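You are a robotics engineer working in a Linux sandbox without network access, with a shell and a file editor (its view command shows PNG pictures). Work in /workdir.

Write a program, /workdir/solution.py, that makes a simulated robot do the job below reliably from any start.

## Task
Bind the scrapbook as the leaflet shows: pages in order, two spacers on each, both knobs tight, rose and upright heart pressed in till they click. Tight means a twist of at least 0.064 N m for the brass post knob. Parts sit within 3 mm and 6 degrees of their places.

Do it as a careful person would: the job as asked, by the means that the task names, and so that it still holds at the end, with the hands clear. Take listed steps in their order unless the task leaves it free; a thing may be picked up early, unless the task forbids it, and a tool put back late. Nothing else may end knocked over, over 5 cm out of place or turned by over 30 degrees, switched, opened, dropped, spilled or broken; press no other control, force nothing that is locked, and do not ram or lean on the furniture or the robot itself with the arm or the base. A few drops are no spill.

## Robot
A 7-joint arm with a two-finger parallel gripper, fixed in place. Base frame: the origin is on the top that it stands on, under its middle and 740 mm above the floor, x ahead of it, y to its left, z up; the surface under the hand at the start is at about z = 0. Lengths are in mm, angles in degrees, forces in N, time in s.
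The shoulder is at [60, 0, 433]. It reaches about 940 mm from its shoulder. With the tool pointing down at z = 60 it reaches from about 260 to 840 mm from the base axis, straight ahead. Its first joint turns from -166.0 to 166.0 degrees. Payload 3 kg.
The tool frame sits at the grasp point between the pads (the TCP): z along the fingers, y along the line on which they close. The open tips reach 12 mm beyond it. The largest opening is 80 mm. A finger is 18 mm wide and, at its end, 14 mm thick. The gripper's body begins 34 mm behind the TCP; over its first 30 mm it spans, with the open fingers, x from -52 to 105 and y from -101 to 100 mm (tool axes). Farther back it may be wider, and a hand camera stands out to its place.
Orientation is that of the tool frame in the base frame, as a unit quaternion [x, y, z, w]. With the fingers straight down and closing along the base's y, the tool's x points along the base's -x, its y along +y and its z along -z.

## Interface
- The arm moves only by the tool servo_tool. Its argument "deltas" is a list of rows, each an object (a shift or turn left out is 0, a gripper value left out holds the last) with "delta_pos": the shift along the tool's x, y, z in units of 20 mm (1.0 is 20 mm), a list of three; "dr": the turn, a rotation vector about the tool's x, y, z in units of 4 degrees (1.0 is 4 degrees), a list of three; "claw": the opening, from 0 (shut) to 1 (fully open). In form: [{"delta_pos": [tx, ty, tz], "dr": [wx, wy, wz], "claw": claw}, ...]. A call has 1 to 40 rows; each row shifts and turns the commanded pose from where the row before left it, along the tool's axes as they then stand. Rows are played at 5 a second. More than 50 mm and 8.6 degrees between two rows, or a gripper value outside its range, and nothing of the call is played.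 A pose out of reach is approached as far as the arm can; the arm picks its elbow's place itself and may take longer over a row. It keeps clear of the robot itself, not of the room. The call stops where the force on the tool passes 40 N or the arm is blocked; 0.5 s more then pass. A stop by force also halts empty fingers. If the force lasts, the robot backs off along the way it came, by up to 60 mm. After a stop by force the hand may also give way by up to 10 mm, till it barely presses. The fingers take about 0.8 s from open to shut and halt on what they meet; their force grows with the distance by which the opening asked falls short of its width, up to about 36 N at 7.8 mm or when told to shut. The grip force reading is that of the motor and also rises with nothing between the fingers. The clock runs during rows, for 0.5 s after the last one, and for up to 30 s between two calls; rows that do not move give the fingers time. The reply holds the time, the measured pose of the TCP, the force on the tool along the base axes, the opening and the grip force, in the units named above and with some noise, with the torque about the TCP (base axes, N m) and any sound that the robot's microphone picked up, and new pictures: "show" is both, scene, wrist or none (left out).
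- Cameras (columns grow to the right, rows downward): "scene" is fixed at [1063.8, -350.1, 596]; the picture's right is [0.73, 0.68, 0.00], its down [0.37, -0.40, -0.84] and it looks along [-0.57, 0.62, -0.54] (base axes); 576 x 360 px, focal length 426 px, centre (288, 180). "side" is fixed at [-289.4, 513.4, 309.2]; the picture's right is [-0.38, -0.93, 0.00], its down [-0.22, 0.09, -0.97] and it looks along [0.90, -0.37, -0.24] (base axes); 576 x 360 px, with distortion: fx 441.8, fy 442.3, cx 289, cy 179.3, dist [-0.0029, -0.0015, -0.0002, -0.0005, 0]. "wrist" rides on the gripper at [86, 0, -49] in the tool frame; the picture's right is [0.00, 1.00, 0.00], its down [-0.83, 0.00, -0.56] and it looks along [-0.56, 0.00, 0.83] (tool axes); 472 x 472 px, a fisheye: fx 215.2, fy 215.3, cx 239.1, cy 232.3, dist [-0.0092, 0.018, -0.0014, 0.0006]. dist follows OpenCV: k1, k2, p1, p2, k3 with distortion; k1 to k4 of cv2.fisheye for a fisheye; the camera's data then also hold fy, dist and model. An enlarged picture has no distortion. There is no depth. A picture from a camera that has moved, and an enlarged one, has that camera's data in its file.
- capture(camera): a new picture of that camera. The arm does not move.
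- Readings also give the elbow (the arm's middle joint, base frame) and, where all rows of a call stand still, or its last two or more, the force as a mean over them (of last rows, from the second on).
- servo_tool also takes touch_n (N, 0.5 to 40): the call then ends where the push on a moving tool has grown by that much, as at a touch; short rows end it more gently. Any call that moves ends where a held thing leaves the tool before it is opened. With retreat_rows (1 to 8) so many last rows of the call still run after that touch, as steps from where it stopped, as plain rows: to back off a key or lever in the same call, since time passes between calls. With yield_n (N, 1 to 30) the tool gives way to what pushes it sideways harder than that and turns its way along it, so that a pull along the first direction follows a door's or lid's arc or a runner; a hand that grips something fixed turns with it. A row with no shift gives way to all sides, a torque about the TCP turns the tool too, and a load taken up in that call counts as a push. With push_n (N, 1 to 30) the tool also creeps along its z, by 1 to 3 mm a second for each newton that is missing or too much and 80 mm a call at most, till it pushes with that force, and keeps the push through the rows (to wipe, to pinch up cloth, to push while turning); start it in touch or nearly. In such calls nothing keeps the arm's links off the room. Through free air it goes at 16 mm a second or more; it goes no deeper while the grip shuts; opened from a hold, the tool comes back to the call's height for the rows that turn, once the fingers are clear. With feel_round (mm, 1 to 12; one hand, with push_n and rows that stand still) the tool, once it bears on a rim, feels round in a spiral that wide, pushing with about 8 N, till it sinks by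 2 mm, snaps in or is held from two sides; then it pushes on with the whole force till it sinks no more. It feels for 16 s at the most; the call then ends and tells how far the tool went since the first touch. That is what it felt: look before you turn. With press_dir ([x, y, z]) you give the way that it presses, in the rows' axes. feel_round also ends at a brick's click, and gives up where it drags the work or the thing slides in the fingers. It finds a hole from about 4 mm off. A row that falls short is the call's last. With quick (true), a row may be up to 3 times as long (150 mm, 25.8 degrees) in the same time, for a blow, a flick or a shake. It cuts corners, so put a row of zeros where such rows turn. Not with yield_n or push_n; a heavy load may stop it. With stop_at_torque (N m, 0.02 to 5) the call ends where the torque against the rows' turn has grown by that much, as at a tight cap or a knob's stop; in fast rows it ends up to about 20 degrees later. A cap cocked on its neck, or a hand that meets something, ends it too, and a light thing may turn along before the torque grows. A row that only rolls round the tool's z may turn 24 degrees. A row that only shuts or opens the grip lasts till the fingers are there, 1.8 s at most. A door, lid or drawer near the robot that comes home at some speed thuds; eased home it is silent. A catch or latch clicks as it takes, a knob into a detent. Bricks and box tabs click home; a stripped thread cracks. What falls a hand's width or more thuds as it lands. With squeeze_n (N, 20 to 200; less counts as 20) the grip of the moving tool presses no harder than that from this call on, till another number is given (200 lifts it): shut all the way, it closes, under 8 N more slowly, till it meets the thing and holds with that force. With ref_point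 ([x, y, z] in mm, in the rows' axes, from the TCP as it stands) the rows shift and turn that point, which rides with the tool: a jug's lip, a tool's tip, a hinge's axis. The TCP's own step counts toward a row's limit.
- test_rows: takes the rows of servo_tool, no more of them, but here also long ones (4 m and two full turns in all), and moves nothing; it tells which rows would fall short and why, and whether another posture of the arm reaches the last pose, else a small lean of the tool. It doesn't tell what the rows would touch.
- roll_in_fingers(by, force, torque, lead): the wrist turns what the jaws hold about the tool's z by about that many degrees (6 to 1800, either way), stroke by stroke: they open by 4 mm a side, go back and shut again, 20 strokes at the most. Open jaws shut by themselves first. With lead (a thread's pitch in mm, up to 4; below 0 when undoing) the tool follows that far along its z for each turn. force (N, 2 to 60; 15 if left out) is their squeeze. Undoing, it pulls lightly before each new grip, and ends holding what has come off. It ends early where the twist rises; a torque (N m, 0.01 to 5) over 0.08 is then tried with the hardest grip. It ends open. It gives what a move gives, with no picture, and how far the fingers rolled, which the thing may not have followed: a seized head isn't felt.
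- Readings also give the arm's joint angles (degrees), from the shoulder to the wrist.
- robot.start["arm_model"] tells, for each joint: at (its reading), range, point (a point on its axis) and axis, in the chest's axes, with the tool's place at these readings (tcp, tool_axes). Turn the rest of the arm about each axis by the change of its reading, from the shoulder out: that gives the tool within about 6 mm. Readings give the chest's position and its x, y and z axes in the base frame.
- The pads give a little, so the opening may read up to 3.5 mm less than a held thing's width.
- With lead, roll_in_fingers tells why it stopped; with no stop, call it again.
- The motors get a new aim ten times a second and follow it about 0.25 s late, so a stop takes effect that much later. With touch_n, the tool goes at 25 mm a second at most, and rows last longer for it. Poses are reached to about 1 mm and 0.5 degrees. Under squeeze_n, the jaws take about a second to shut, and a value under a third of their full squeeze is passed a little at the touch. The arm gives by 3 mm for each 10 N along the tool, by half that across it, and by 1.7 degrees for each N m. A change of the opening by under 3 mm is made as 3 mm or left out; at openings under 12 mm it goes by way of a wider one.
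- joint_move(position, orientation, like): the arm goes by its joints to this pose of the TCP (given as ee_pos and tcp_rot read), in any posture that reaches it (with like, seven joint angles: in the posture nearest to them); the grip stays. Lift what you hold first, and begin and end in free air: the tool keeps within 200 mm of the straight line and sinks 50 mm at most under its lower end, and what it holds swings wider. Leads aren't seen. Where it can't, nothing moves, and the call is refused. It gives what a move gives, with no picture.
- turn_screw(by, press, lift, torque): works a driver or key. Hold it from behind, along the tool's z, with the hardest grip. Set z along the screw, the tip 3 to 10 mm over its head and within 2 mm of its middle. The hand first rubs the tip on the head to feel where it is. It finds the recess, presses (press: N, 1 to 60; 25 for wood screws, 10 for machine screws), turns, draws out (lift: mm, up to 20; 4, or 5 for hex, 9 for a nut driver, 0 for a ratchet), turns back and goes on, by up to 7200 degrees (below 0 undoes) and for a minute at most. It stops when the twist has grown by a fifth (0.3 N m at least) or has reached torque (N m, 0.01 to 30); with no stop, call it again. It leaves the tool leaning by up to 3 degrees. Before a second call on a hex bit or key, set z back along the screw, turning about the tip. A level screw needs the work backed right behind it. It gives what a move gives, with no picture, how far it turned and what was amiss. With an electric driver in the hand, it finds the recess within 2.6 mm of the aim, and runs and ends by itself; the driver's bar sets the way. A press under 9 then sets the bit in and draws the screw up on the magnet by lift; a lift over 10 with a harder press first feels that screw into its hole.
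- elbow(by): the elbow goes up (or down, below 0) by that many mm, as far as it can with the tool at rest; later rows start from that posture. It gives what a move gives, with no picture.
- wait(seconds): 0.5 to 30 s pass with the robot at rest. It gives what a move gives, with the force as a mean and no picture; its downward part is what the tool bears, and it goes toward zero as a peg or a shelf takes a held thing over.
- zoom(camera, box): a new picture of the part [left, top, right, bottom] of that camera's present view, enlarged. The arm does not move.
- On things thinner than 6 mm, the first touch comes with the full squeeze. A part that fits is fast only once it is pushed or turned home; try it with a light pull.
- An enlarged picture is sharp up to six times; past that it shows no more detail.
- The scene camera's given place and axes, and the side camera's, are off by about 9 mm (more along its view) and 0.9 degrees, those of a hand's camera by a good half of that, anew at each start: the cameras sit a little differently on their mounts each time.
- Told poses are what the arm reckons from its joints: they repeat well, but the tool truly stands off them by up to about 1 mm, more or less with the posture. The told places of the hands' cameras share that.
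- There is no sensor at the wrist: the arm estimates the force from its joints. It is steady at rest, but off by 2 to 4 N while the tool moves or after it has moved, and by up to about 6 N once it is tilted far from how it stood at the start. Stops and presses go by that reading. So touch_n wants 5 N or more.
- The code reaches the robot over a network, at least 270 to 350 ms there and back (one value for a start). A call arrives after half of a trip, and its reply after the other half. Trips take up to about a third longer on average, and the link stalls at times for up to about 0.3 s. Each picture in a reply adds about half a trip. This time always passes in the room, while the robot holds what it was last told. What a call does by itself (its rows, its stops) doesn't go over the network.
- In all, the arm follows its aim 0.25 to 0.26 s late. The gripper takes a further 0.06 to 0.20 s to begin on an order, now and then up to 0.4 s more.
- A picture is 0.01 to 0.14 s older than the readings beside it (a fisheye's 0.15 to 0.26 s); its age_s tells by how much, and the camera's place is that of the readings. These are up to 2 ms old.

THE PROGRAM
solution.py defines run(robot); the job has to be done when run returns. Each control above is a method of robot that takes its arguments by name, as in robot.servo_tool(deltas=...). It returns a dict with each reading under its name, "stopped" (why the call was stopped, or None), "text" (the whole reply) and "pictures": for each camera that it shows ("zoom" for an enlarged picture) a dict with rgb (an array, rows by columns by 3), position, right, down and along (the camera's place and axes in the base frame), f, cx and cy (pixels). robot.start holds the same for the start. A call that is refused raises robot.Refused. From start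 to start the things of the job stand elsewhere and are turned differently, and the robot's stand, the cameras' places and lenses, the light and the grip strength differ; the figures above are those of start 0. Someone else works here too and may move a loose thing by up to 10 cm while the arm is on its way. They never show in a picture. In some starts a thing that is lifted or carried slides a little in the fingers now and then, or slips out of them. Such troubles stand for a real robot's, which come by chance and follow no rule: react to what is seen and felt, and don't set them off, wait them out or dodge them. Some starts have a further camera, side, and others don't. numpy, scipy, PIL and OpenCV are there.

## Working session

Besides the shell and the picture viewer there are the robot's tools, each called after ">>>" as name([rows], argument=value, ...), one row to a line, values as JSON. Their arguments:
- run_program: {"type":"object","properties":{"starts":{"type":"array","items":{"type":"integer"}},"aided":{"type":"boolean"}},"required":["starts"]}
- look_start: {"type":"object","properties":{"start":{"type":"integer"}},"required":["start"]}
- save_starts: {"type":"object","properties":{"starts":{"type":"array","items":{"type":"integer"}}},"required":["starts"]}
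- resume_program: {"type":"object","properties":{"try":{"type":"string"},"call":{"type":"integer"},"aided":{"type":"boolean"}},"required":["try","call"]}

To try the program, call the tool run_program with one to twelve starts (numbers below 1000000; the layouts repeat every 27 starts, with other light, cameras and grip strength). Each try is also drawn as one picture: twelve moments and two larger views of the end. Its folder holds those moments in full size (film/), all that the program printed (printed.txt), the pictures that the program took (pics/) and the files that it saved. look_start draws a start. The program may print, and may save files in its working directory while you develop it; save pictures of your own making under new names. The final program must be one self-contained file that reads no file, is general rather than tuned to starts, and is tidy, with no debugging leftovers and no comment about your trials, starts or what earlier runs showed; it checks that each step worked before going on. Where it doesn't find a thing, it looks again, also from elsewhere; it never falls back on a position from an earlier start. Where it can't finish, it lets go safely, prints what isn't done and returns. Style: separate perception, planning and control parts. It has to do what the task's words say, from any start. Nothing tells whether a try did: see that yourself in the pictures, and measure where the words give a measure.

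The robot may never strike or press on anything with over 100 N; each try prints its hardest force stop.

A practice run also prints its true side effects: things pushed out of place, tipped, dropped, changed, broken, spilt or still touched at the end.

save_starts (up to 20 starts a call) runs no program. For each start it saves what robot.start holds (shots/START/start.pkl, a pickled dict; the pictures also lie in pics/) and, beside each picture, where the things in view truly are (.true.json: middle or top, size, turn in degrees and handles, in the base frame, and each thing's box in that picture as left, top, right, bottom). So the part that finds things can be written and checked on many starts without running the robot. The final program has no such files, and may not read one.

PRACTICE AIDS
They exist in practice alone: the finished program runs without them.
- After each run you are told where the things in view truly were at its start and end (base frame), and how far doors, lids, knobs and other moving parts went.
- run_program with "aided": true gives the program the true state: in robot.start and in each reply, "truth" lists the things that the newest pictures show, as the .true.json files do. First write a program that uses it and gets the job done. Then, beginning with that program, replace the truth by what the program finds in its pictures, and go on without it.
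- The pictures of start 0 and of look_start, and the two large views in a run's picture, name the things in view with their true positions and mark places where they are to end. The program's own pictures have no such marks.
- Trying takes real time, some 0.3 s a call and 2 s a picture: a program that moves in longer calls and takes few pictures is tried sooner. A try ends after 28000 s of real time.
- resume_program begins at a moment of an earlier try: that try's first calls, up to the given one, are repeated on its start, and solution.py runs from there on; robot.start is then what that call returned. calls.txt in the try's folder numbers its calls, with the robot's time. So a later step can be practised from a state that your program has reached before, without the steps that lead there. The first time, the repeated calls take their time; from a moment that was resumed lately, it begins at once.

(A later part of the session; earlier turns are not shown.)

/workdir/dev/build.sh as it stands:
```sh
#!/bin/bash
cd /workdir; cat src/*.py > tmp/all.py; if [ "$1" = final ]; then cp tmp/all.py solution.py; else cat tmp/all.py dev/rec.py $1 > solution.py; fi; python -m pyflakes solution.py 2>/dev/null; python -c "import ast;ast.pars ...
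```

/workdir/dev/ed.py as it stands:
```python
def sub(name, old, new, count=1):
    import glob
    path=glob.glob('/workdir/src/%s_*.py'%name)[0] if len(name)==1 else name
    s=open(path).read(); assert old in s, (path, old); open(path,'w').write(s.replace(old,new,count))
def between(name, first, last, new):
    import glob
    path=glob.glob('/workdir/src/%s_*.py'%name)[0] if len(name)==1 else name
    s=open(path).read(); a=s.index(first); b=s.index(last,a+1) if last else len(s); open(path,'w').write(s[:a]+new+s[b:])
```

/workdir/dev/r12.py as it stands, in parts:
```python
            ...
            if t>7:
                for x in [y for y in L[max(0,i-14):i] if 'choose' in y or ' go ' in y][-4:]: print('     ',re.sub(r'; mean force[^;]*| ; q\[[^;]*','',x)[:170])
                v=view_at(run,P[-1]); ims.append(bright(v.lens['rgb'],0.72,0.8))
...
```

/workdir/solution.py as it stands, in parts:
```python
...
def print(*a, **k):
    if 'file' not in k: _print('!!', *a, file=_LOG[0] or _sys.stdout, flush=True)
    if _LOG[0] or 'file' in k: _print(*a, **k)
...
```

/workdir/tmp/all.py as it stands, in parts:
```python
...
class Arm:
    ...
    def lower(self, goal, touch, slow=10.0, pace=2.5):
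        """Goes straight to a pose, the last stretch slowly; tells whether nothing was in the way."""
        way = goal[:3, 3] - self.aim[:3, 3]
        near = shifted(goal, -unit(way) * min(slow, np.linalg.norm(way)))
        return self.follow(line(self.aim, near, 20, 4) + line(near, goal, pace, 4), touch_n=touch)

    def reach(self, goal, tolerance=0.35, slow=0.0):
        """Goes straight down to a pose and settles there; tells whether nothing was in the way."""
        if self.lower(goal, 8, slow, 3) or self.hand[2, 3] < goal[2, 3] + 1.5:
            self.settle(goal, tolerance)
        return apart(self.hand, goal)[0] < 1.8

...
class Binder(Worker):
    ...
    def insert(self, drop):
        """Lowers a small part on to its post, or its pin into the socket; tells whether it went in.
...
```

View /workdir/runs/032_start295/film.png

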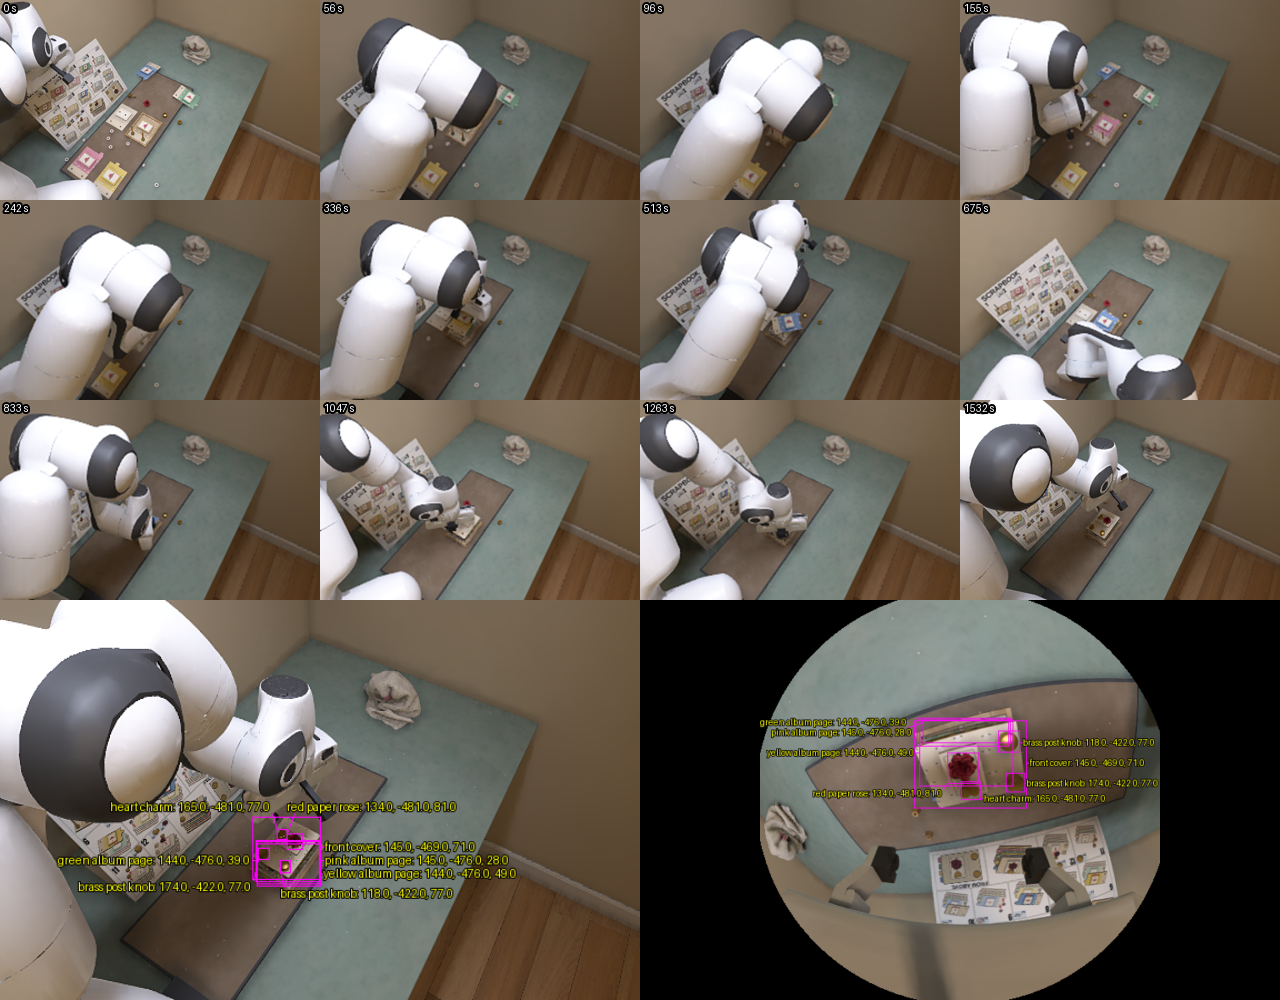

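```bash
cd /workdir; n=$(grep -n "stops so far: 1" runs/032_start295/log.txt | head -1 | cut -d: -f1); echo $n; sed -n "$((n-12)),$((n+5))p" runs/032_start295/log.txt | sed 's/; mean force[^;]*//' | cut -c1-380; grep -n "=======" runs/032_start295/log.txt | cut -c1-80 | paste - - ; grep -n "stopped" runs/032_start295/log.txt | grep -v "changed by as much\|rose to the torque" | cut -c1-400
```

```text
628
  #484 w1104 test_rows deltas=4 every row is in reach
  #485 w1106 go deltas=5 t687.4 ; [184.9, -283.5, 77.8] ; F[-0.1, -0.5, 0.9] ; w80.0 ; q[-66.3, 26.9, 0.6, 164.5, 2.1, -11.5, 67.0]
  #486 w1108 zoom box=[158, 172, 316, 330] 2.64 times; it has an f, cx and cy of its own
< recognise spacer [186.1, -282.2, 18.6] t90.0 y177.2 
< is_there True spacer [186.1, -282.2, 18.6] t90.0 y177.2 [0.38, 0.71] 
  #487 w1111 test_rows deltas=16 every row is in reach
< choose_pick cost 6.0 w16 part at [-0.0, -0.0, 10.5] z-axis [-46.0, -0.0] grasp [178.8, -282.3, 26.2] h0 p44 tw96 drop [178.7, -415.6, 71.6] h45 p-46 tw99 
  #488 w1111 test_rows deltas=9 every row is in reach
  #489 w1115 go deltas=10 t692.2 ; [180.1, -282.8, 66.4] ; F[-0.6, -1.4, 1.8] ; w24.1 ; q[-154.5, 59.5, 40.5, 162.1, -12.0, -7.5, 68.4]
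  #490 w1117 zoom box=[186, 246, 286, 346] 4.11 times; it has an f, cx and cy of its own
  #491 w1120 go deltas=4 touch_n=8 t695.0 ; [179.5, -284.0, 38.0] ; F[0.3, -1.1, 1.9] ; w24.1 ; q[-152.2, 64.3, 36.9, 158.3, -12.4, -8.2, 66.0]
  #492 w1122 go deltas=2 touch_n=8 t696.2 ; [179.0, -283.1, 38.2] ; F[1.1, -1.6, 2.8] ; w24.1 ; q[-152.3, 64.3, 36.8, 158.4, -12.5, -8.2, 65.9]
  #493 w1127 go deltas=6 touch_n=8 t698.2 ; [179.0, -283.5, 26.9] ; F[0.0, -1.7, 1.1] ; w24.1 ; q[-151.3, 66.2, 35.5, 156.9, -12.6, -8.7, 65.0] ; stops so far: 1, the hardest at 40 N ; stopped in row 6: the force on the tool passed its limit at 40 N (the readings are from after the stop); the commanded pose is now the measured one
  #494 w1131 go deltas=2 touch_n=8 t699.4 ; [178.7, -283.4, 26.9] ; F[0.0, -1.3, 4.3] ; w24.1 ; q[-151.4, 66.1, 35.5, 156.9, -12.6, -8.7, 65.0] ; stops so far: 1, the hardest at 40 N
  #495 w1137 go deltas=2 touch_n=8 t700.6 ; [178.7, -283.4, 26.9] ; F[0.2, -1.8, 8.3] ; w24.1 ; q[-151.4, 66.2, 35.5, 156.9, -12.7, -8.6, 64.9] ; stops so far: 1, the hardest at 40 N
  #496 w1143 go deltas=2 touch_n=8 t701.8 ; [178.9, -284.0, 26.9] ; F[0.5, -1.2, 7.4] ; w23.9 ; q[-150.5, 65.7, 35.5, 157.0, -12.3, -9.1, 65.3] ; stops so far: 1, the hardest at 40 N
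  #497 w1149 go deltas=2 touch_n=8 t703.0 ; [178.7, -283.9, 26.9] ; F[-0.1, -0.5, 12.3] ; w23.9 ; q[-151.2, 66.0, 35.5, 156.8, -12.6, -8.4, 65.0] ; stops so far: 1, the hardest at 40 N
  #498 w1156 go deltas=2 squeeze_n=200 t704.4 ; [178.1, -282.9, 26.9] ; F[-0.9, 0.7, 12.7] ; w14.1 ; q[-151.5, 66.2, 35.4, 157.0, -12.6, -8.8, 65.0] ; stops so far: 1, the hardest at 40 N
25:> do ======== pink page (call 20)	83:> do ======== upper spacer on the pink page (call 66)
127:> do ======== lower spacer on the pink page (call 101)	168:> do ======== green page (call 131)
209:> do ======== upper spacer on the green page (call 162)	249:> do ======== lower spacer on the green page (call 193)
286:> do ======== yellow page (call 221)	330:> do ======== upper spacer on the yellow page (call 255)
369:> do ======== lower spacer on the yellow page (call 286)	409:> do ======== blue page (call 317)
558:> do ======== upper spacer on the blue page (call 436)	685:> do ======== lower spacer on the blue page (call 539)
759:> do ======== front cover (call 599)	803:> do ======== upper knob (call 633)
853:> do ======== lower knob (call 672)	952:> do ======== heart (call 752)
1056:> do ======== rose (call 836)	
628:  #493 w1127 go deltas=6 touch_n=8 t698.2 ; [179.0, -283.5, 26.9] ; F[0.0, -1.7, 1.1] ; w24.1 ; q[-151.3, 66.2, 35.5, 156.9, -12.6, -8.7, 65.0] ; stops so far: 1, the hardest at 40 N ; stopped in row 6: the force on the tool passed its limit at 40 N (the readings are from after the stop); the commanded pose is now the measured one
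```

```bash
cd /workdir; python - <<'E'
import sys; sys.path.insert(0,'dev')
from ed import *
sub('g','if self.lower(goal, 8, slow, 3) or','if self.lower(goal, 8, slow, 2) or')
E
cat src/a_head.py src/b_kit.py; sed -n 1,110p src/c_view.py
```

```text
"""Binds the scrapbook: four pages with two spacers each, front cover, two knobs, rose and heart.

Lengths are in mm, angles in degrees, forces in N. A pose is a 4 x 4 matrix in the base frame.
The file has five parts: geometry and the kit's measures, perception, planning, control, the job.
"""
import functools
import itertools
from collections import namedtuple
from dataclasses import dataclass

import cv2
import numpy as np
from scipy.spatial import ConvexHull, QhullError
from scipy.spatial.transform import Rotation

cv2.setNumThreads(1)


class Trouble(Exception):
    """A step did not work out; the caller may look again and try anew."""


SETBACKS = (Trouble, ValueError, IndexError, QhullError)  # the last three: a fit that makes no sense


# ======================================================================================
# Geometry
# ======================================================================================

X, Y, UP = np.eye(3)


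def unit(v):
    v = np.asarray(v, float)
    return v / (np.linalg.norm(v, axis=-1, keepdims=True) + 1e-12)


def wrap(degrees):
    return (degrees + 180.0) % 360.0 - 180.0


def bearing(v):
    return float(np.degrees(np.arctan2(v[1], v[0])))


def angle(a, b):
    return float(np.degrees(np.arccos(np.clip(unit(a) @ unit(b), -1, 1))))


def spin(axis, degrees):
    return cv2.Rodrigues(np.asarray(axis, float) * np.radians(degrees))[0]


def turn_between(a, b):
    """The shortest rotation that takes direction a to direction b."""
    axis = np.cross(a, b)
    if np.linalg.norm(axis) < 1e-9:
        axis = np.cross(a, X if abs(a[0]) < 0.9 else Y)
    return spin(unit(axis), angle(a, b))


def pose(axes=np.eye(3), at=(0, 0, 0)):
    matrix = np.eye(4)
    matrix[:3, :3], matrix[:3, 3] = axes, at
    return matrix


def level_pose(at, yaw):
    return pose(spin(UP, yaw), at)


def apply(matrix, points):
    return np.asarray(points, float) @ matrix[:3, :3].T + matrix[:3, 3]


def shifted(matrix, by):
    return pose(matrix[:3, :3], matrix[:3, 3] + by)


def raised(matrix, by):
    return shifted(matrix, by * UP)


def at_height(point, eye, height):
    """Where the line of sight from the eye through a point reaches a height."""
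    return eye + (point - eye) * (eye[2] - height) / (eye[2] - point[2])


def level_distance(a, b):
    return float(np.hypot(a[0] - b[0], a[1] - b[1]))


def tilt(matrix):
    return angle(matrix[:3, 2], UP)


def yaw(matrix):
    return bearing(matrix[:3, 0])


def apart(a, b):
    """Distance and angle between two poses."""
    turn = np.linalg.norm(Rotation.from_matrix(a[:3, :3].T @ b[:3, :3]).as_rotvec(degrees=True))
    return float(np.linalg.norm(a[:3, 3] - b[:3, 3])), float(turn)


def within(a, b, distance, turn):
    return bool(np.less(apart(a, b), (distance, turn)).all())


def hand_axes(heading, pitch=0.0):
    """Fingers down, camera side towards the heading; a pitch above 0 lifts the camera side."""
    return spin(UP, heading) @ np.diag([1.0, -1.0, -1.0]) @ spin(Y, pitch)


def heading_of(hand):
    return bearing((hand[0, 0] - hand[1, 1], hand[1, 0] + hand[0, 1]))


def pitch_of(hand):
    return float(np.degrees(np.arcsin(np.clip(hand[2, 0], -1, 1))))


def line(a, b, step, turn_step, turn=None):
    """Poses from a (left out) to b on a straight line; turn says which way round the hand goes."""
    turn = wrap(heading_of(b) - heading_of(a)) if turn is None else turn
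    lean = Rotation.from_matrix(spin(UP, -turn) @ b[:3, :3] @ a[:3, :3].T).as_rotvec(degrees=True)
    shift = b[:3, 3] - a[:3, 3]
    count = int(np.ceil(max(np.linalg.norm(shift) / step,
                            np.hypot(turn, np.linalg.norm(lean)) / turn_step, 1)))
    return [pose(spin(UP, turn * t) @ spin(lean, t) @ a[:3, :3], a[:3, 3] + t * shift)
            for t in np.arange(1, count + 1) / count]


def ring(radius, z, count=24, at=(0.0, 0.0)):
    turn = np.arange(count) * 2 * np.pi / count
    return np.c_[at[0] + radius * np.cos(turn), at[1] + radius * np.sin(turn), np.full(count, z)]


def rectangle(x0, x1, y0, y1, z):
    return np.array([[x0, y0, z], [x1, y0, z], [x1, y1, z], [x0, y1, z]], float)


def lattice(x0, x1, y0, y1, z, step):
    xs, ys = (np.linspace(a, b, int(abs(b - a) / step) + 2) for a, b in ((x0, x1), (y0, y1)))
    return np.array([[x, y, z] for x in xs for y in ys])


def along(corners, step, closed=True):
    """Evenly spread points on a polygon, and the polygon's direction at each."""
    corners = np.vstack([corners, corners[:1]]) if closed else np.asarray(corners, float)
    sides = np.diff(corners, axis=0)
    ends = np.cumsum(np.linalg.norm(sides, axis=1))
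    count = max(2, int(ends[-1] / step))
    spots = (np.arange(count) + 0.5) * ends[-1] / count
    side = np.searchsorted(ends, spots)
    way = unit(sides[side])
    return corners[side + 1] - way * (ends[side] - spots)[:, None], way


# ======================================================================================
# Measures of the hand and of the kit
# ======================================================================================

def box(x0, x1, y0, y1, z0, z1):
    return np.array([x0, y0, z0], float), np.array([x1, y1, z1], float)


SHOULDER = np.array([60.0, 0.0, 433.0])
UPPER_ARM, FOREARM, WRIST_OFFSET = 326.6, 392.8, 88.0
CAMERA_ON_HAND = pose(spin(UP, 90) @ spin(X, -34.2), (86, 0, -49))
FIELD_COSINE = np.cos(np.radians(63))
FULL_OPENING, TIP = 80.0, 12.0
BODY_BOXES = [box(-22, 22, -101, 101, -60, -34), box(-32, 32, -104, 104, -104, -60),
              box(-53, -30, -35, 35, -95, -43), box(74, 110, -14, 14, -90, -45),
              box(30, 80, -7, 7, -100, -65), box(-45, 45, -95, 95, -150, -100)]


def finger_boxes(narrow, wide):
    """The room that both fingers take up between two openings, in the tool's axes."""
    boxes = []
    for half, thick, back, front in ((9, 14, -9, TIP), (10, 27, -34, -7)):
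        boxes += [box(-half, half, narrow / 2, wide / 2 + thick, back, front),
                  box(-half, half, -wide / 2 - thick, -narrow / 2, back, front)]
    return boxes


# How the tones (light, yellow, red) drop from the inside of an edge to its outside.
ANY, LIGHTER, GOLDEN = np.zeros(3), np.array([1.0, 0, 0]), np.array([0, 1.8, 0.7])


def edges(corners, step, cue=ANY, closed=True, foot=False):
    """Rows of point, direction, surface normal and cue along a counter-clockwise polygon.

    The polygon lies on a top face, or at the foot of a wall.
    """
    points, ways = along(corners, step, closed)
    normals = np.cross(ways, UP) if foot else np.tile(UP, (len(points), 1))
    return np.c_[points, ways, normals, np.tile(cue, (len(points), 1))]


def turned(rows, matrix):
    """Edge rows moved by a pose."""
    axes = matrix[:3, :3].T
    return np.c_[apply(matrix, rows[:, :3]), rows[:, 3:6] @ axes, rows[:, 6:9] @ axes, rows[:, 9:]]


def outline(body, eye, step, cue, gap):
    """Edge rows round a convex body, as an eye sees it."""
    local = (body - eye) @ turn_between(UP, unit(eye - body.mean(0)))
    flat = (local[:, :2] / local[:, 2:] * local[:, 2].mean()).astype(np.float32)
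    first = cv2.convexHull(flat, clockwise=False, returnPoints=False)[:, 0]
    second = np.roll(first, -1)
    spans = np.linalg.norm(flat[second] - flat[first], axis=1)
    spots = np.arange(step / 2, spans.sum(), step)
    side = np.minimum(np.searchsorted(spans.cumsum(), spots), len(spans) - 1)
    ways = body[second[side]] - body[first[side]]
    points = body[second[side]] - ways * ((spans.cumsum()[side] - spots) / spans[side])[:, None]
    return np.c_[points, unit(ways), 0 * ways, np.tile(cue, (len(ways), 1))][spans[side] < gap]


class Shape:
    """What a thing looks like: edges on its faces, and the outlines of convex bodies.

    A stretch of outline longer than the gap only bridges a hollow, and is no edge.
    The slack is how far the real edges may lie from these. A pin is a body under the
    plane z = 0, where the rest of the thing hides it from above.
    """

    def __init__(self, marks=(), bodies=(), cue=ANY, step=1.2, gap=np.inf, slack=0.4, pin=None):
        self.marks = np.vstack([np.zeros((0, 12)), *marks])
        self.bodies, self.cue, self.step = bodies, cue, step
        self.gap, self.slack, self.pin = gap, slack, pin

    def edges_seen_from(self, eye):
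        facing = np.sum(unit(eye - self.marks[:, :3]) * self.marks[:, 6:9], axis=1) > 0.12
        rows = [self.marks[facing]]
        rows += [outline(body, eye, self.step, self.cue, self.gap) for body in self.bodies]
        if self.pin is not None:
            pin = outline(self.pin, eye, self.step / 2, ANY, self.gap)
            crossing = pin[:, :2] - (eye[:2] - pin[:, :2]) * pin[:, 2:3] / max(eye[2], 1e-3)
            rows.append(pin[(np.linalg.norm(crossing, axis=1) > 12.5) & (pin[:, 2] < -0.5)])
        return np.vstack(rows)


def lathe(*profile, at=(0.0, 0.0)):
    """Points of a round body, from pairs of radius and height."""
    return np.vstack([ring(radius, z, at=at) for radius, z in profile])


FLIPPED = pose(spin(Y, 180))

# The book's frame lies on the mat midway between the posts; x runs to the tabs, y to the leaflet.
# A sheet's frame lies likewise on its underside, midway between its holes.
MAT_TOP, POST_TOP, POST_Y = 11.0, 66.0, 28.0
POST_SIDES = (('upper', POST_Y), ('lower', -POST_Y))
PAGE_THICK, COVER_THICK, BLOCK_THICK, SPACER_THICK, KNOB_HALF = 2.4, 4.0, 8.0, 8.0, 8.0
BLOCK = (37, 83, -33, 33)
CARD = (42.35, 77.65, -27.6, 27.6)
PAGE = (-11.9, 107.9, -44.8, 44.8)
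COVER = (-14.9, 110.9, -47.9, 47.9)
JIG = (-23.7, 119.7, -56.7, 56.7)
SPINE_X = 16.0
SOCKETS = {'heart': (60.0, 21.1), 'rose': (60.0, -12.0)}


def block_edges(thick):
    top = thick + BLOCK_THICK
    return [edges(rectangle(*CARD, top), 4, LIGHTER), edges(rectangle(*BLOCK, top), 4),
            edges(rectangle(*BLOCK, thick), 4, foot=True)]


def sheet_edges(extent, thick):
    holes = [edges(ring(3.35, thick, at=(0, y)), 2, -LIGHTER) for y in (-POST_Y, POST_Y)]
    return [*block_edges(thick), *holes, edges(rectangle(*extent, thick), 4),
            edges(rectangle(*extent, 0), 6, foot=True)]


def spine_edge(z):
    return edges([[SPINE_X, -44, z], [SPINE_X, 44, z]], 3, closed=False)


POSTS = [lathe((2.85, 13), (2.85, POST_TOP - 1), (2, POST_TOP), at=(0, y)) for y in (-POST_Y, POST_Y)]
BACK_SHAPE = Shape([*block_edges(COVER_THICK), spine_edge(COVER_THICK),
                    edges(rectangle(*COVER, COVER_THICK), 4)])
BOOK_SHAPE = Shape([*block_edges(COVER_THICK), spine_edge(COVER_THICK), edges(rectangle(*JIG, 6.2), 4),
                    edges(rectangle(-15.9, 111.9, -48.9, 48.9, 6), 4, -LIGHTER)], POSTS, GOLDEN, 2.5)
PAGE_SHAPE = Shape([*sheet_edges(PAGE, PAGE_THICK), spine_edge(PAGE_THICK)])
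COVER_SHAPE = Shape(sheet_edges(COVER, COVER_THICK) + [
    edges(ring(radius, COVER_THICK + BLOCK_THICK, at=at), 2, cue)
    for at in SOCKETS.values() for radius, cue in ((2.2, -LIGHTER), (3.6, GOLDEN))])

# Spacer and knob have their frame in their middle; heart and rose have it where the pin begins.
SPACER_BODY = lathe((7.5, -4), (8, -3.5), (8, 3.5), (7.5, 4))
SPACER_FACE = np.vstack([edges(ring(7.55, 4), 1.5), edges(ring(4.3, 4), 1.5),
                         edges(ring(3.5, 3.3), 1.5)])
SPACER_SHAPE = Shape([SPACER_FACE, turned(SPACER_FACE, FLIPPED)], [SPACER_BODY])
KNOB_BODY = lathe((10.4, -6.5), (10.8, 2.7), (10.05, 6), (5, 7.1))
KNOB_BOSS = lathe((8, -KNOB_HALF), (8, 0))
KNOB_SHAPE = Shape([edges(ring(10.05, 6), 2), edges(ring(10.8, 2.7), 2, foot=True),
                    turned(np.vstack([edges(ring(10.4, 6.5), 2), edges(ring(3, 8), 1.5)]), FLIPPED)],
                   [KNOB_BODY], GOLDEN)
PIN = lathe((1.1, -7.8), (2, -6.7), (2, 0))
HEART_HALF = np.array([[0, -11.25], [2, -10.05], [4, -8.65], [6, -7.05], [7.9, -5.15], [9.9, -2.65],
                       [11.2, -0.25], [11.8, 1.35], [12, 2.95], [11.6, 5.15], [10.4, 7.15],
                       [8.6, 8.45], [6.1, 9.05], [4, 8.65], [2, 7.35], [0, 5.15]])
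HEART_RIM = np.c_[np.vstack([HEART_HALF, HEART_HALF[-2:0:-1] * [-1, 1]]), np.zeros(30)]
HEART_BODY = np.vstack([HEART_RIM, HEART_RIM + 7.7 * UP])
HEART_SHAPE = Shape([edges(HEART_RIM + 7.7 * UP, 1.5), turned(edges(HEART_RIM, 1.5), FLIPPED)],
                    [HEART_BODY], GOLDEN, gap=9, pin=PIN)
STAND_BODY = lathe((8, 0), (6, 13))
STANDS = [pose(at=(176, y, 0)) for y in (80, 145)]
ROSE_BODY = lathe((16.5, 0), (16.5, 11), (6, 15))
PETAL_TIPS = np.array([
    [-13.6, -6.1, 11.4], [-9.4, -6.1, 13.6], [-13.6, -9.1, 1.1], [-12.1, -9.5, 12], [-2.8, -14.9, 3.2],
    [0.7, -15.6, 3.6], [1.3, -15.4, 1.2], [9.6, -13.8, 5.3], [14.1, -12.6, 3], [16.4, -11, 2],
    [17.3, -8.2, 2.6], [17.2, 5.2, 10.5], [16.3, 5.9, 2.2], [17, 7, 10.2], [13.8, 9.3, 2.8],
    [11.2, 11.4, 8.7], [2.2, 16.4, 6.3], [2.2, 18.1, 0.9], [-0.1, 18.4, 0.9], [-3, 16, 5.7],
    [-11.8, 11.2, 7.8], [-13.4, 10.6, 3.8], [-15.6, 7, 1.5], [-16.5, 4.5, 1]])
ROSE_SHAPE = Shape([], [PETAL_TIPS], slack=0.6)
MAT = (-291.5, 387.5, -84.5, 185.5)
AREA = ((-500, 550), (-330, 300))  # where loose parts are looked for

# The leaflet's frame lies on the table, in the middle of the line where its face would meet it.
LEAFLET_LEAN = pose(spin(X, 60))
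LEAFLET_FACE = apply(LEAFLET_LEAN, rectangle(-210, 210, 4, 301, 0))
LEAFLET_SHAPE = Shape([turned(edges([[-210, 150, 0], [-210, 4, 0], [210, 4, 0], [210, 150, 0]], 6,
                                    closed=False), LEAFLET_LEAN)])
ROBOT_STAND = np.vstack([rectangle(-250, 150, -131, 220, z) for z in (0, 101)])

# Colours, to draw what a thing looks like from above.
BROWN, TEAL, WOOD, TAN = (150, 125, 108), (150, 172, 160), (235, 190, 150), (215, 182, 145)
BEIGE, CREAM, WHITE, PRINT = (240, 222, 195), (235, 220, 195), (250, 244, 230), (220, 120, 135)
CARD_PATCHES = [(rectangle(*CARD, 0), WHITE), (ring(8, 0, at=(60, 1)), PRINT)]
AROUND_JIG = rectangle(-40, 136, -72, 68, 0)
BOOK_PATCHES = [(rectangle(-120, 220, -130, 190, 0), TEAL), (rectangle(-120, 220, *MAT[2:], 0), BROWN),
                (rectangle(*JIG, 0), WOOD), (rectangle(*COVER, 0), TAN),
                (rectangle(COVER[0], SPINE_X, *COVER[2:], 0), BEIGE), *CARD_PATCHES]


@dataclass(eq=False)
class Kind:
    """A kind of part: how it looks, how much room it takes, how it may lie and how it is held."""

    name: str
    shape: Shape
    solids: list  # convex bodies; the fingers take the first
    middle: np.ndarray
    depths: tuple  # how far beyond the TCP its middle may sit in the fingers, best first
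    headings: tuple = (0,)  # of the hand on the part; a round part needs only one
    rests: tuple = ((0, 0),)  # how it rests by itself, as tilt and direction; the usual way first
    leans: tuple = ()  # how else it may be found, propped on something
    cue: str = ''  # which tone gives a small part away
    patches: list = None  # how a sheet looks from above
    squeeze: float = 200

    def __post_init__(self):
        self.middle = np.array(self.middle, float)
        self.points = np.vstack(self.solids)
        self.radius = np.linalg.norm(self.points - self.middle, axis=1).max()
        self.usual = spin(spin(UP, self.rests[0][1]) @ Y, self.rests[0][0])
        self.round, self.sheet = len(self.headings) == 1, self.patches is not None


def slab(extent, bottom, top):
    return np.vstack([rectangle(*extent, bottom), rectangle(*extent, top)])


BEYOND_BOARD = slab((555, 700, -120, 200), -MAT_TOP, 40)  # other people's things lie there
BEHIND_LEAFLET = slab((-600, 700, 430, 520), -MAT_TOP, 900)  # the table ends there, at a wall


def sheet(name, shape, extents, thick, patches):
    solids = [slab(BLOCK, thick, thick + BLOCK_THICK)] + [slab(one, 0, thick) for one in extents]
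    return Kind(name, shape, solids, (60, 0, thick + BLOCK_THICK / 2), (9.2, 10.5, 12),
                (0, 180, 90, 270), patches=patches)


def page(colour_name, colour, tab_y):
    tab = (PAGE[1], 120, tab_y - 10, tab_y + 10)
    return sheet(colour_name + ' page', PAGE_SHAPE, [PAGE, tab], PAGE_THICK,
                 [(rectangle(*PAGE, 0), colour), (rectangle(*tab, 0), colour),
                  (rectangle(PAGE[0], SPINE_X, *PAGE[2:], 0), BEIGE), *CARD_PATCHES])


PAGES = [page('pink', (235, 140, 160), -33), page('green', (160, 205, 170), -11),
         page('yellow', (250, 218, 120), 11), page('blue', (125, 160, 215), 33)]
FRONT_COVER = sheet('front cover', COVER_SHAPE, [COVER], COVER_THICK,
                    [(rectangle(*COVER, 0), CREAM), (rectangle(*BLOCK, 0), WHITE)])
BACK_COVER = sheet('back cover', BACK_SHAPE, [COVER], COVER_THICK, BOOK_PATCHES[3:])
SHEETS = [*PAGES, FRONT_COVER]
SPACER = Kind('spacer', SPACER_SHAPE, [SPACER_BODY], (0, 0, 0), (9.2, 7.5, 10.5, 12), cue='light',
              rests=((0, 0), (90, 0)), leans=((30, 0), (58, 0)))
KNOB = Kind('knob', KNOB_SHAPE, [KNOB_BODY, KNOB_BOSS], (0, 0, -2), (8, 6, 9.5, 11), cue='yellow',
            rests=((0, 0), (180, 0), (90, 0)), leans=((35, 0), (135, 0)))
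HEART = Kind('heart', HEART_SHAPE, [HEART_BODY, PIN], (0, 2, 4), (8.5, 7, 10, 11.5),
             (90, 270, 0, 180, 45, 135, 225, 315), cue='yellow',
             rests=((41.5, 90), (0, 0), (180, 0), (90, 90)),
             leans=((44, -40), (44, 220), (38, 20), (38, 160), (90, -40), (90, 220)))
ROSE = Kind('rose', ROSE_SHAPE, [ROSE_BODY, PIN], (0, 0, 7), (3, 5), cue='red',
            leans=((30, 0), (30, 120), (30, 240), (150, 0)), squeeze=20)
SMALL_PARTS = [SPACER, KNOB, HEART, ROSE]
CHARMS = [HEART, ROSE]

Step = namedtuple('Step', 'name kind seat')


def leaflet_steps():
    """The leaflet's steps in their order, each with its part's seat in the book's frame."""
    steps, height = [], COVER_THICK + BLOCK_THICK
    for kind in PAGES:
        steps.append(Step(kind.name, kind, pose(at=(0, 0, height))))
        height += PAGE_THICK + SPACER_THICK
        steps += [Step(f'{side} spacer on the {kind.name}', SPACER,
                       pose(at=(0, y, height - SPACER_THICK / 2))) for side, y in POST_SIDES]
    steps.append(Step('front cover', FRONT_COVER, pose(at=(0, 0, height))))
    height += COVER_THICK
    steps += [Step(f'{side} knob', KNOB, pose(at=(0, y, height + KNOB_HALF))) for side, y in POST_SIDES]
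    return steps + [Step(kind.name, kind, pose(at=(*SOCKETS[kind.name], height + BLOCK_THICK)))
                    for kind in CHARMS]


# ======================================================================================
# Perception
# ======================================================================================

def camera_pose(picture):
    u, _, v = np.linalg.svd(np.array([picture['right'], picture['down'], picture['along']]).T)
    return pose(u @ v, picture['position'])


def hand_pose(reply):
    return pose(Rotation.from_quat(reply['tcp_rot']).as_matrix(), reply['ee_pos'])


def tones(rgb):
    """Light, yellow and red as logarithms, so that exposure and colour cast only shift them."""
    red, green, blue = np.moveaxis(np.log(np.asarray(rgb, np.float32) + 14), -1, 0)
    return np.stack([(red + green + blue) / 3, green - blue, red - green], -1)


class Mount:
    """How the wrist camera sits on the hand, with the measured error of the told place."""

    def __init__(self, lens):
        self.lens, self.error = lens, np.eye(4)

    def camera(self, hand):
        return hand @ CAMERA_ON_HAND @ self.error


def to_pixels(lens, camera, points):
    """Where base frame points fall in a picture; points behind the camera fall far outside."""
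    local = (np.asarray(points, float) - camera[:3, 3]) @ camera[:3, :3]
    radius = np.hypot(local[..., 0], local[..., 1]) + 1e-9
    if lens.get('model') == 'fisheye':
        off_axis = np.arctan2(radius, local[..., 2])
        spread = off_axis * np.polyval([*lens['dist'][::-1], 1], off_axis ** 2)
    else:
        spread = radius / np.maximum(local[..., 2], 1e-3)
    focal = [lens['f'], lens.get('fy', lens['f'])]
    return local[..., :2] * (spread / radius)[..., None] * focal + [lens['cx'], lens['cy']]


def hidden_by_hand(hand, width, eye, points):
    """Which points have a finger or the gripper's body between them and the eye."""
    inverse = np.linalg.inv(hand)
    eye = apply(inverse, eye)
    way = apply(inverse, points) - eye + 1e-9
    hidden = np.zeros(way.shape[:-1], bool)
    for low, high in finger_boxes(width + 5, width + 5) + BODY_BOXES[:1]:
        near, far = (low - 1.5 - eye) / way, (high + 1.5 - eye) / way
        enter, leave = np.minimum(near, far).max(-1), np.maximum(near, far).min(-1)
        hidden |= (enter < leave) & (enter < 1) & (leave > 0)
    return hidden


class View:
    """One picture of the wrist camera, plain or enlarged."""

    def __init__(self, picture, mount, width):
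        self.lens, self.mount, self.width = picture, mount, width
        self.hand = camera_pose(picture) @ np.linalg.inv(CAMERA_ON_HAND)
        self.blurred = {0: tones(picture['rgb'])}

    @property
    def camera(self):
        return self.mount.camera(self.hand)

    @property
    def eye(self):
        return self.camera[:3, 3]

    def pixels(self, points):
        return to_pixels(self.lens, self.camera, points)

    def pixel_size(self, point):
        return np.linalg.norm(point - self.eye) / self.lens['f']

    def rays(self, pixels):
        """Base frame directions through pixels of an enlarged picture."""
        flat = (np.asarray(pixels, float) - [self.lens['cx'], self.lens['cy']]) / self.lens['f']
        return unit(np.concatenate([flat, np.ones_like(flat[..., :1])], -1)) @ self.camera[:3, :3].T

    def red_outline(self):
        """Pixels on the outline of whatever is deep red."""
        red = cv2.GaussianBlur(self.blurred[0][..., 2], (0, 0), 1)
        deepest, usual = np.percentile(red, (98.5, 30))
        mask = np.uint8(red > max(0.6 * deepest + 0.4 * usual, usual + 0.35))
        outlines = cv2.findContours(mask, cv2.RETR_EXTERNAL, cv2.CHAIN_APPROX_SIMPLE)[0]
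        return np.vstack([np.zeros((0, 2))] + [one[:, 0] + 0.5 for one in outlines
                                               if cv2.contourArea(one) > 60])

    def sees(self, points):
        size = self.lens['rgb'].shape[1::-1]
        pixels = self.pixels(points)
        inside = ((pixels > 2) & (pixels < np.subtract(size, 2))).all(-1)
        inside &= unit(points - self.eye) @ self.camera[:3, 2] > FIELD_COSINE
        return inside & ~hidden_by_hand(self.hand, self.width, self.eye, points)

    def tones_at(self, points, blur=0):
        """The tones at a two-dimensional array of points."""
        if blur not in self.blurred:
            self.blurred[blur] = cv2.GaussianBlur(self.blurred[0], (0, 0), blur)
        pixels = (self.pixels(points) - 0.5).astype(np.float32)
        return cv2.remap(self.blurred[blur], pixels[..., 0], pixels[..., 1], cv2.INTER_LINEAR,
                         borderMode=cv2.BORDER_REPLICATE)
```

```bash
cd /workdir; python - <<'E'
import sys; sys.path.insert(0,'dev')
from ed import *
sub('a',"SETBACKS = (Trouble, ValueError, IndexError, QhullError)  # the last three: a fit that makes no sense","SETBACKS = (Trouble, ValueError, IndexError, QhullError, cv2.error)  # the others: a senseless fit")
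E
dev/build.sh final; python -c "import runpy; d=runpy.run_path('solution.py'); print(d['run'], d['MOST_TRIES'])"; awk 'length>105' solution.py | wc -l; grep -n "open(\|pickle\|truth\|debug\|TODO\|start [0-9]" solution.py; cp solution.py tmp/final_1.py; md5sum solution.py
```

```text
2320 solution.py
<function run at 0x7fd9c116b880> 16
0
ce154486746bab2563dcb34f6615e168  solution.py
```

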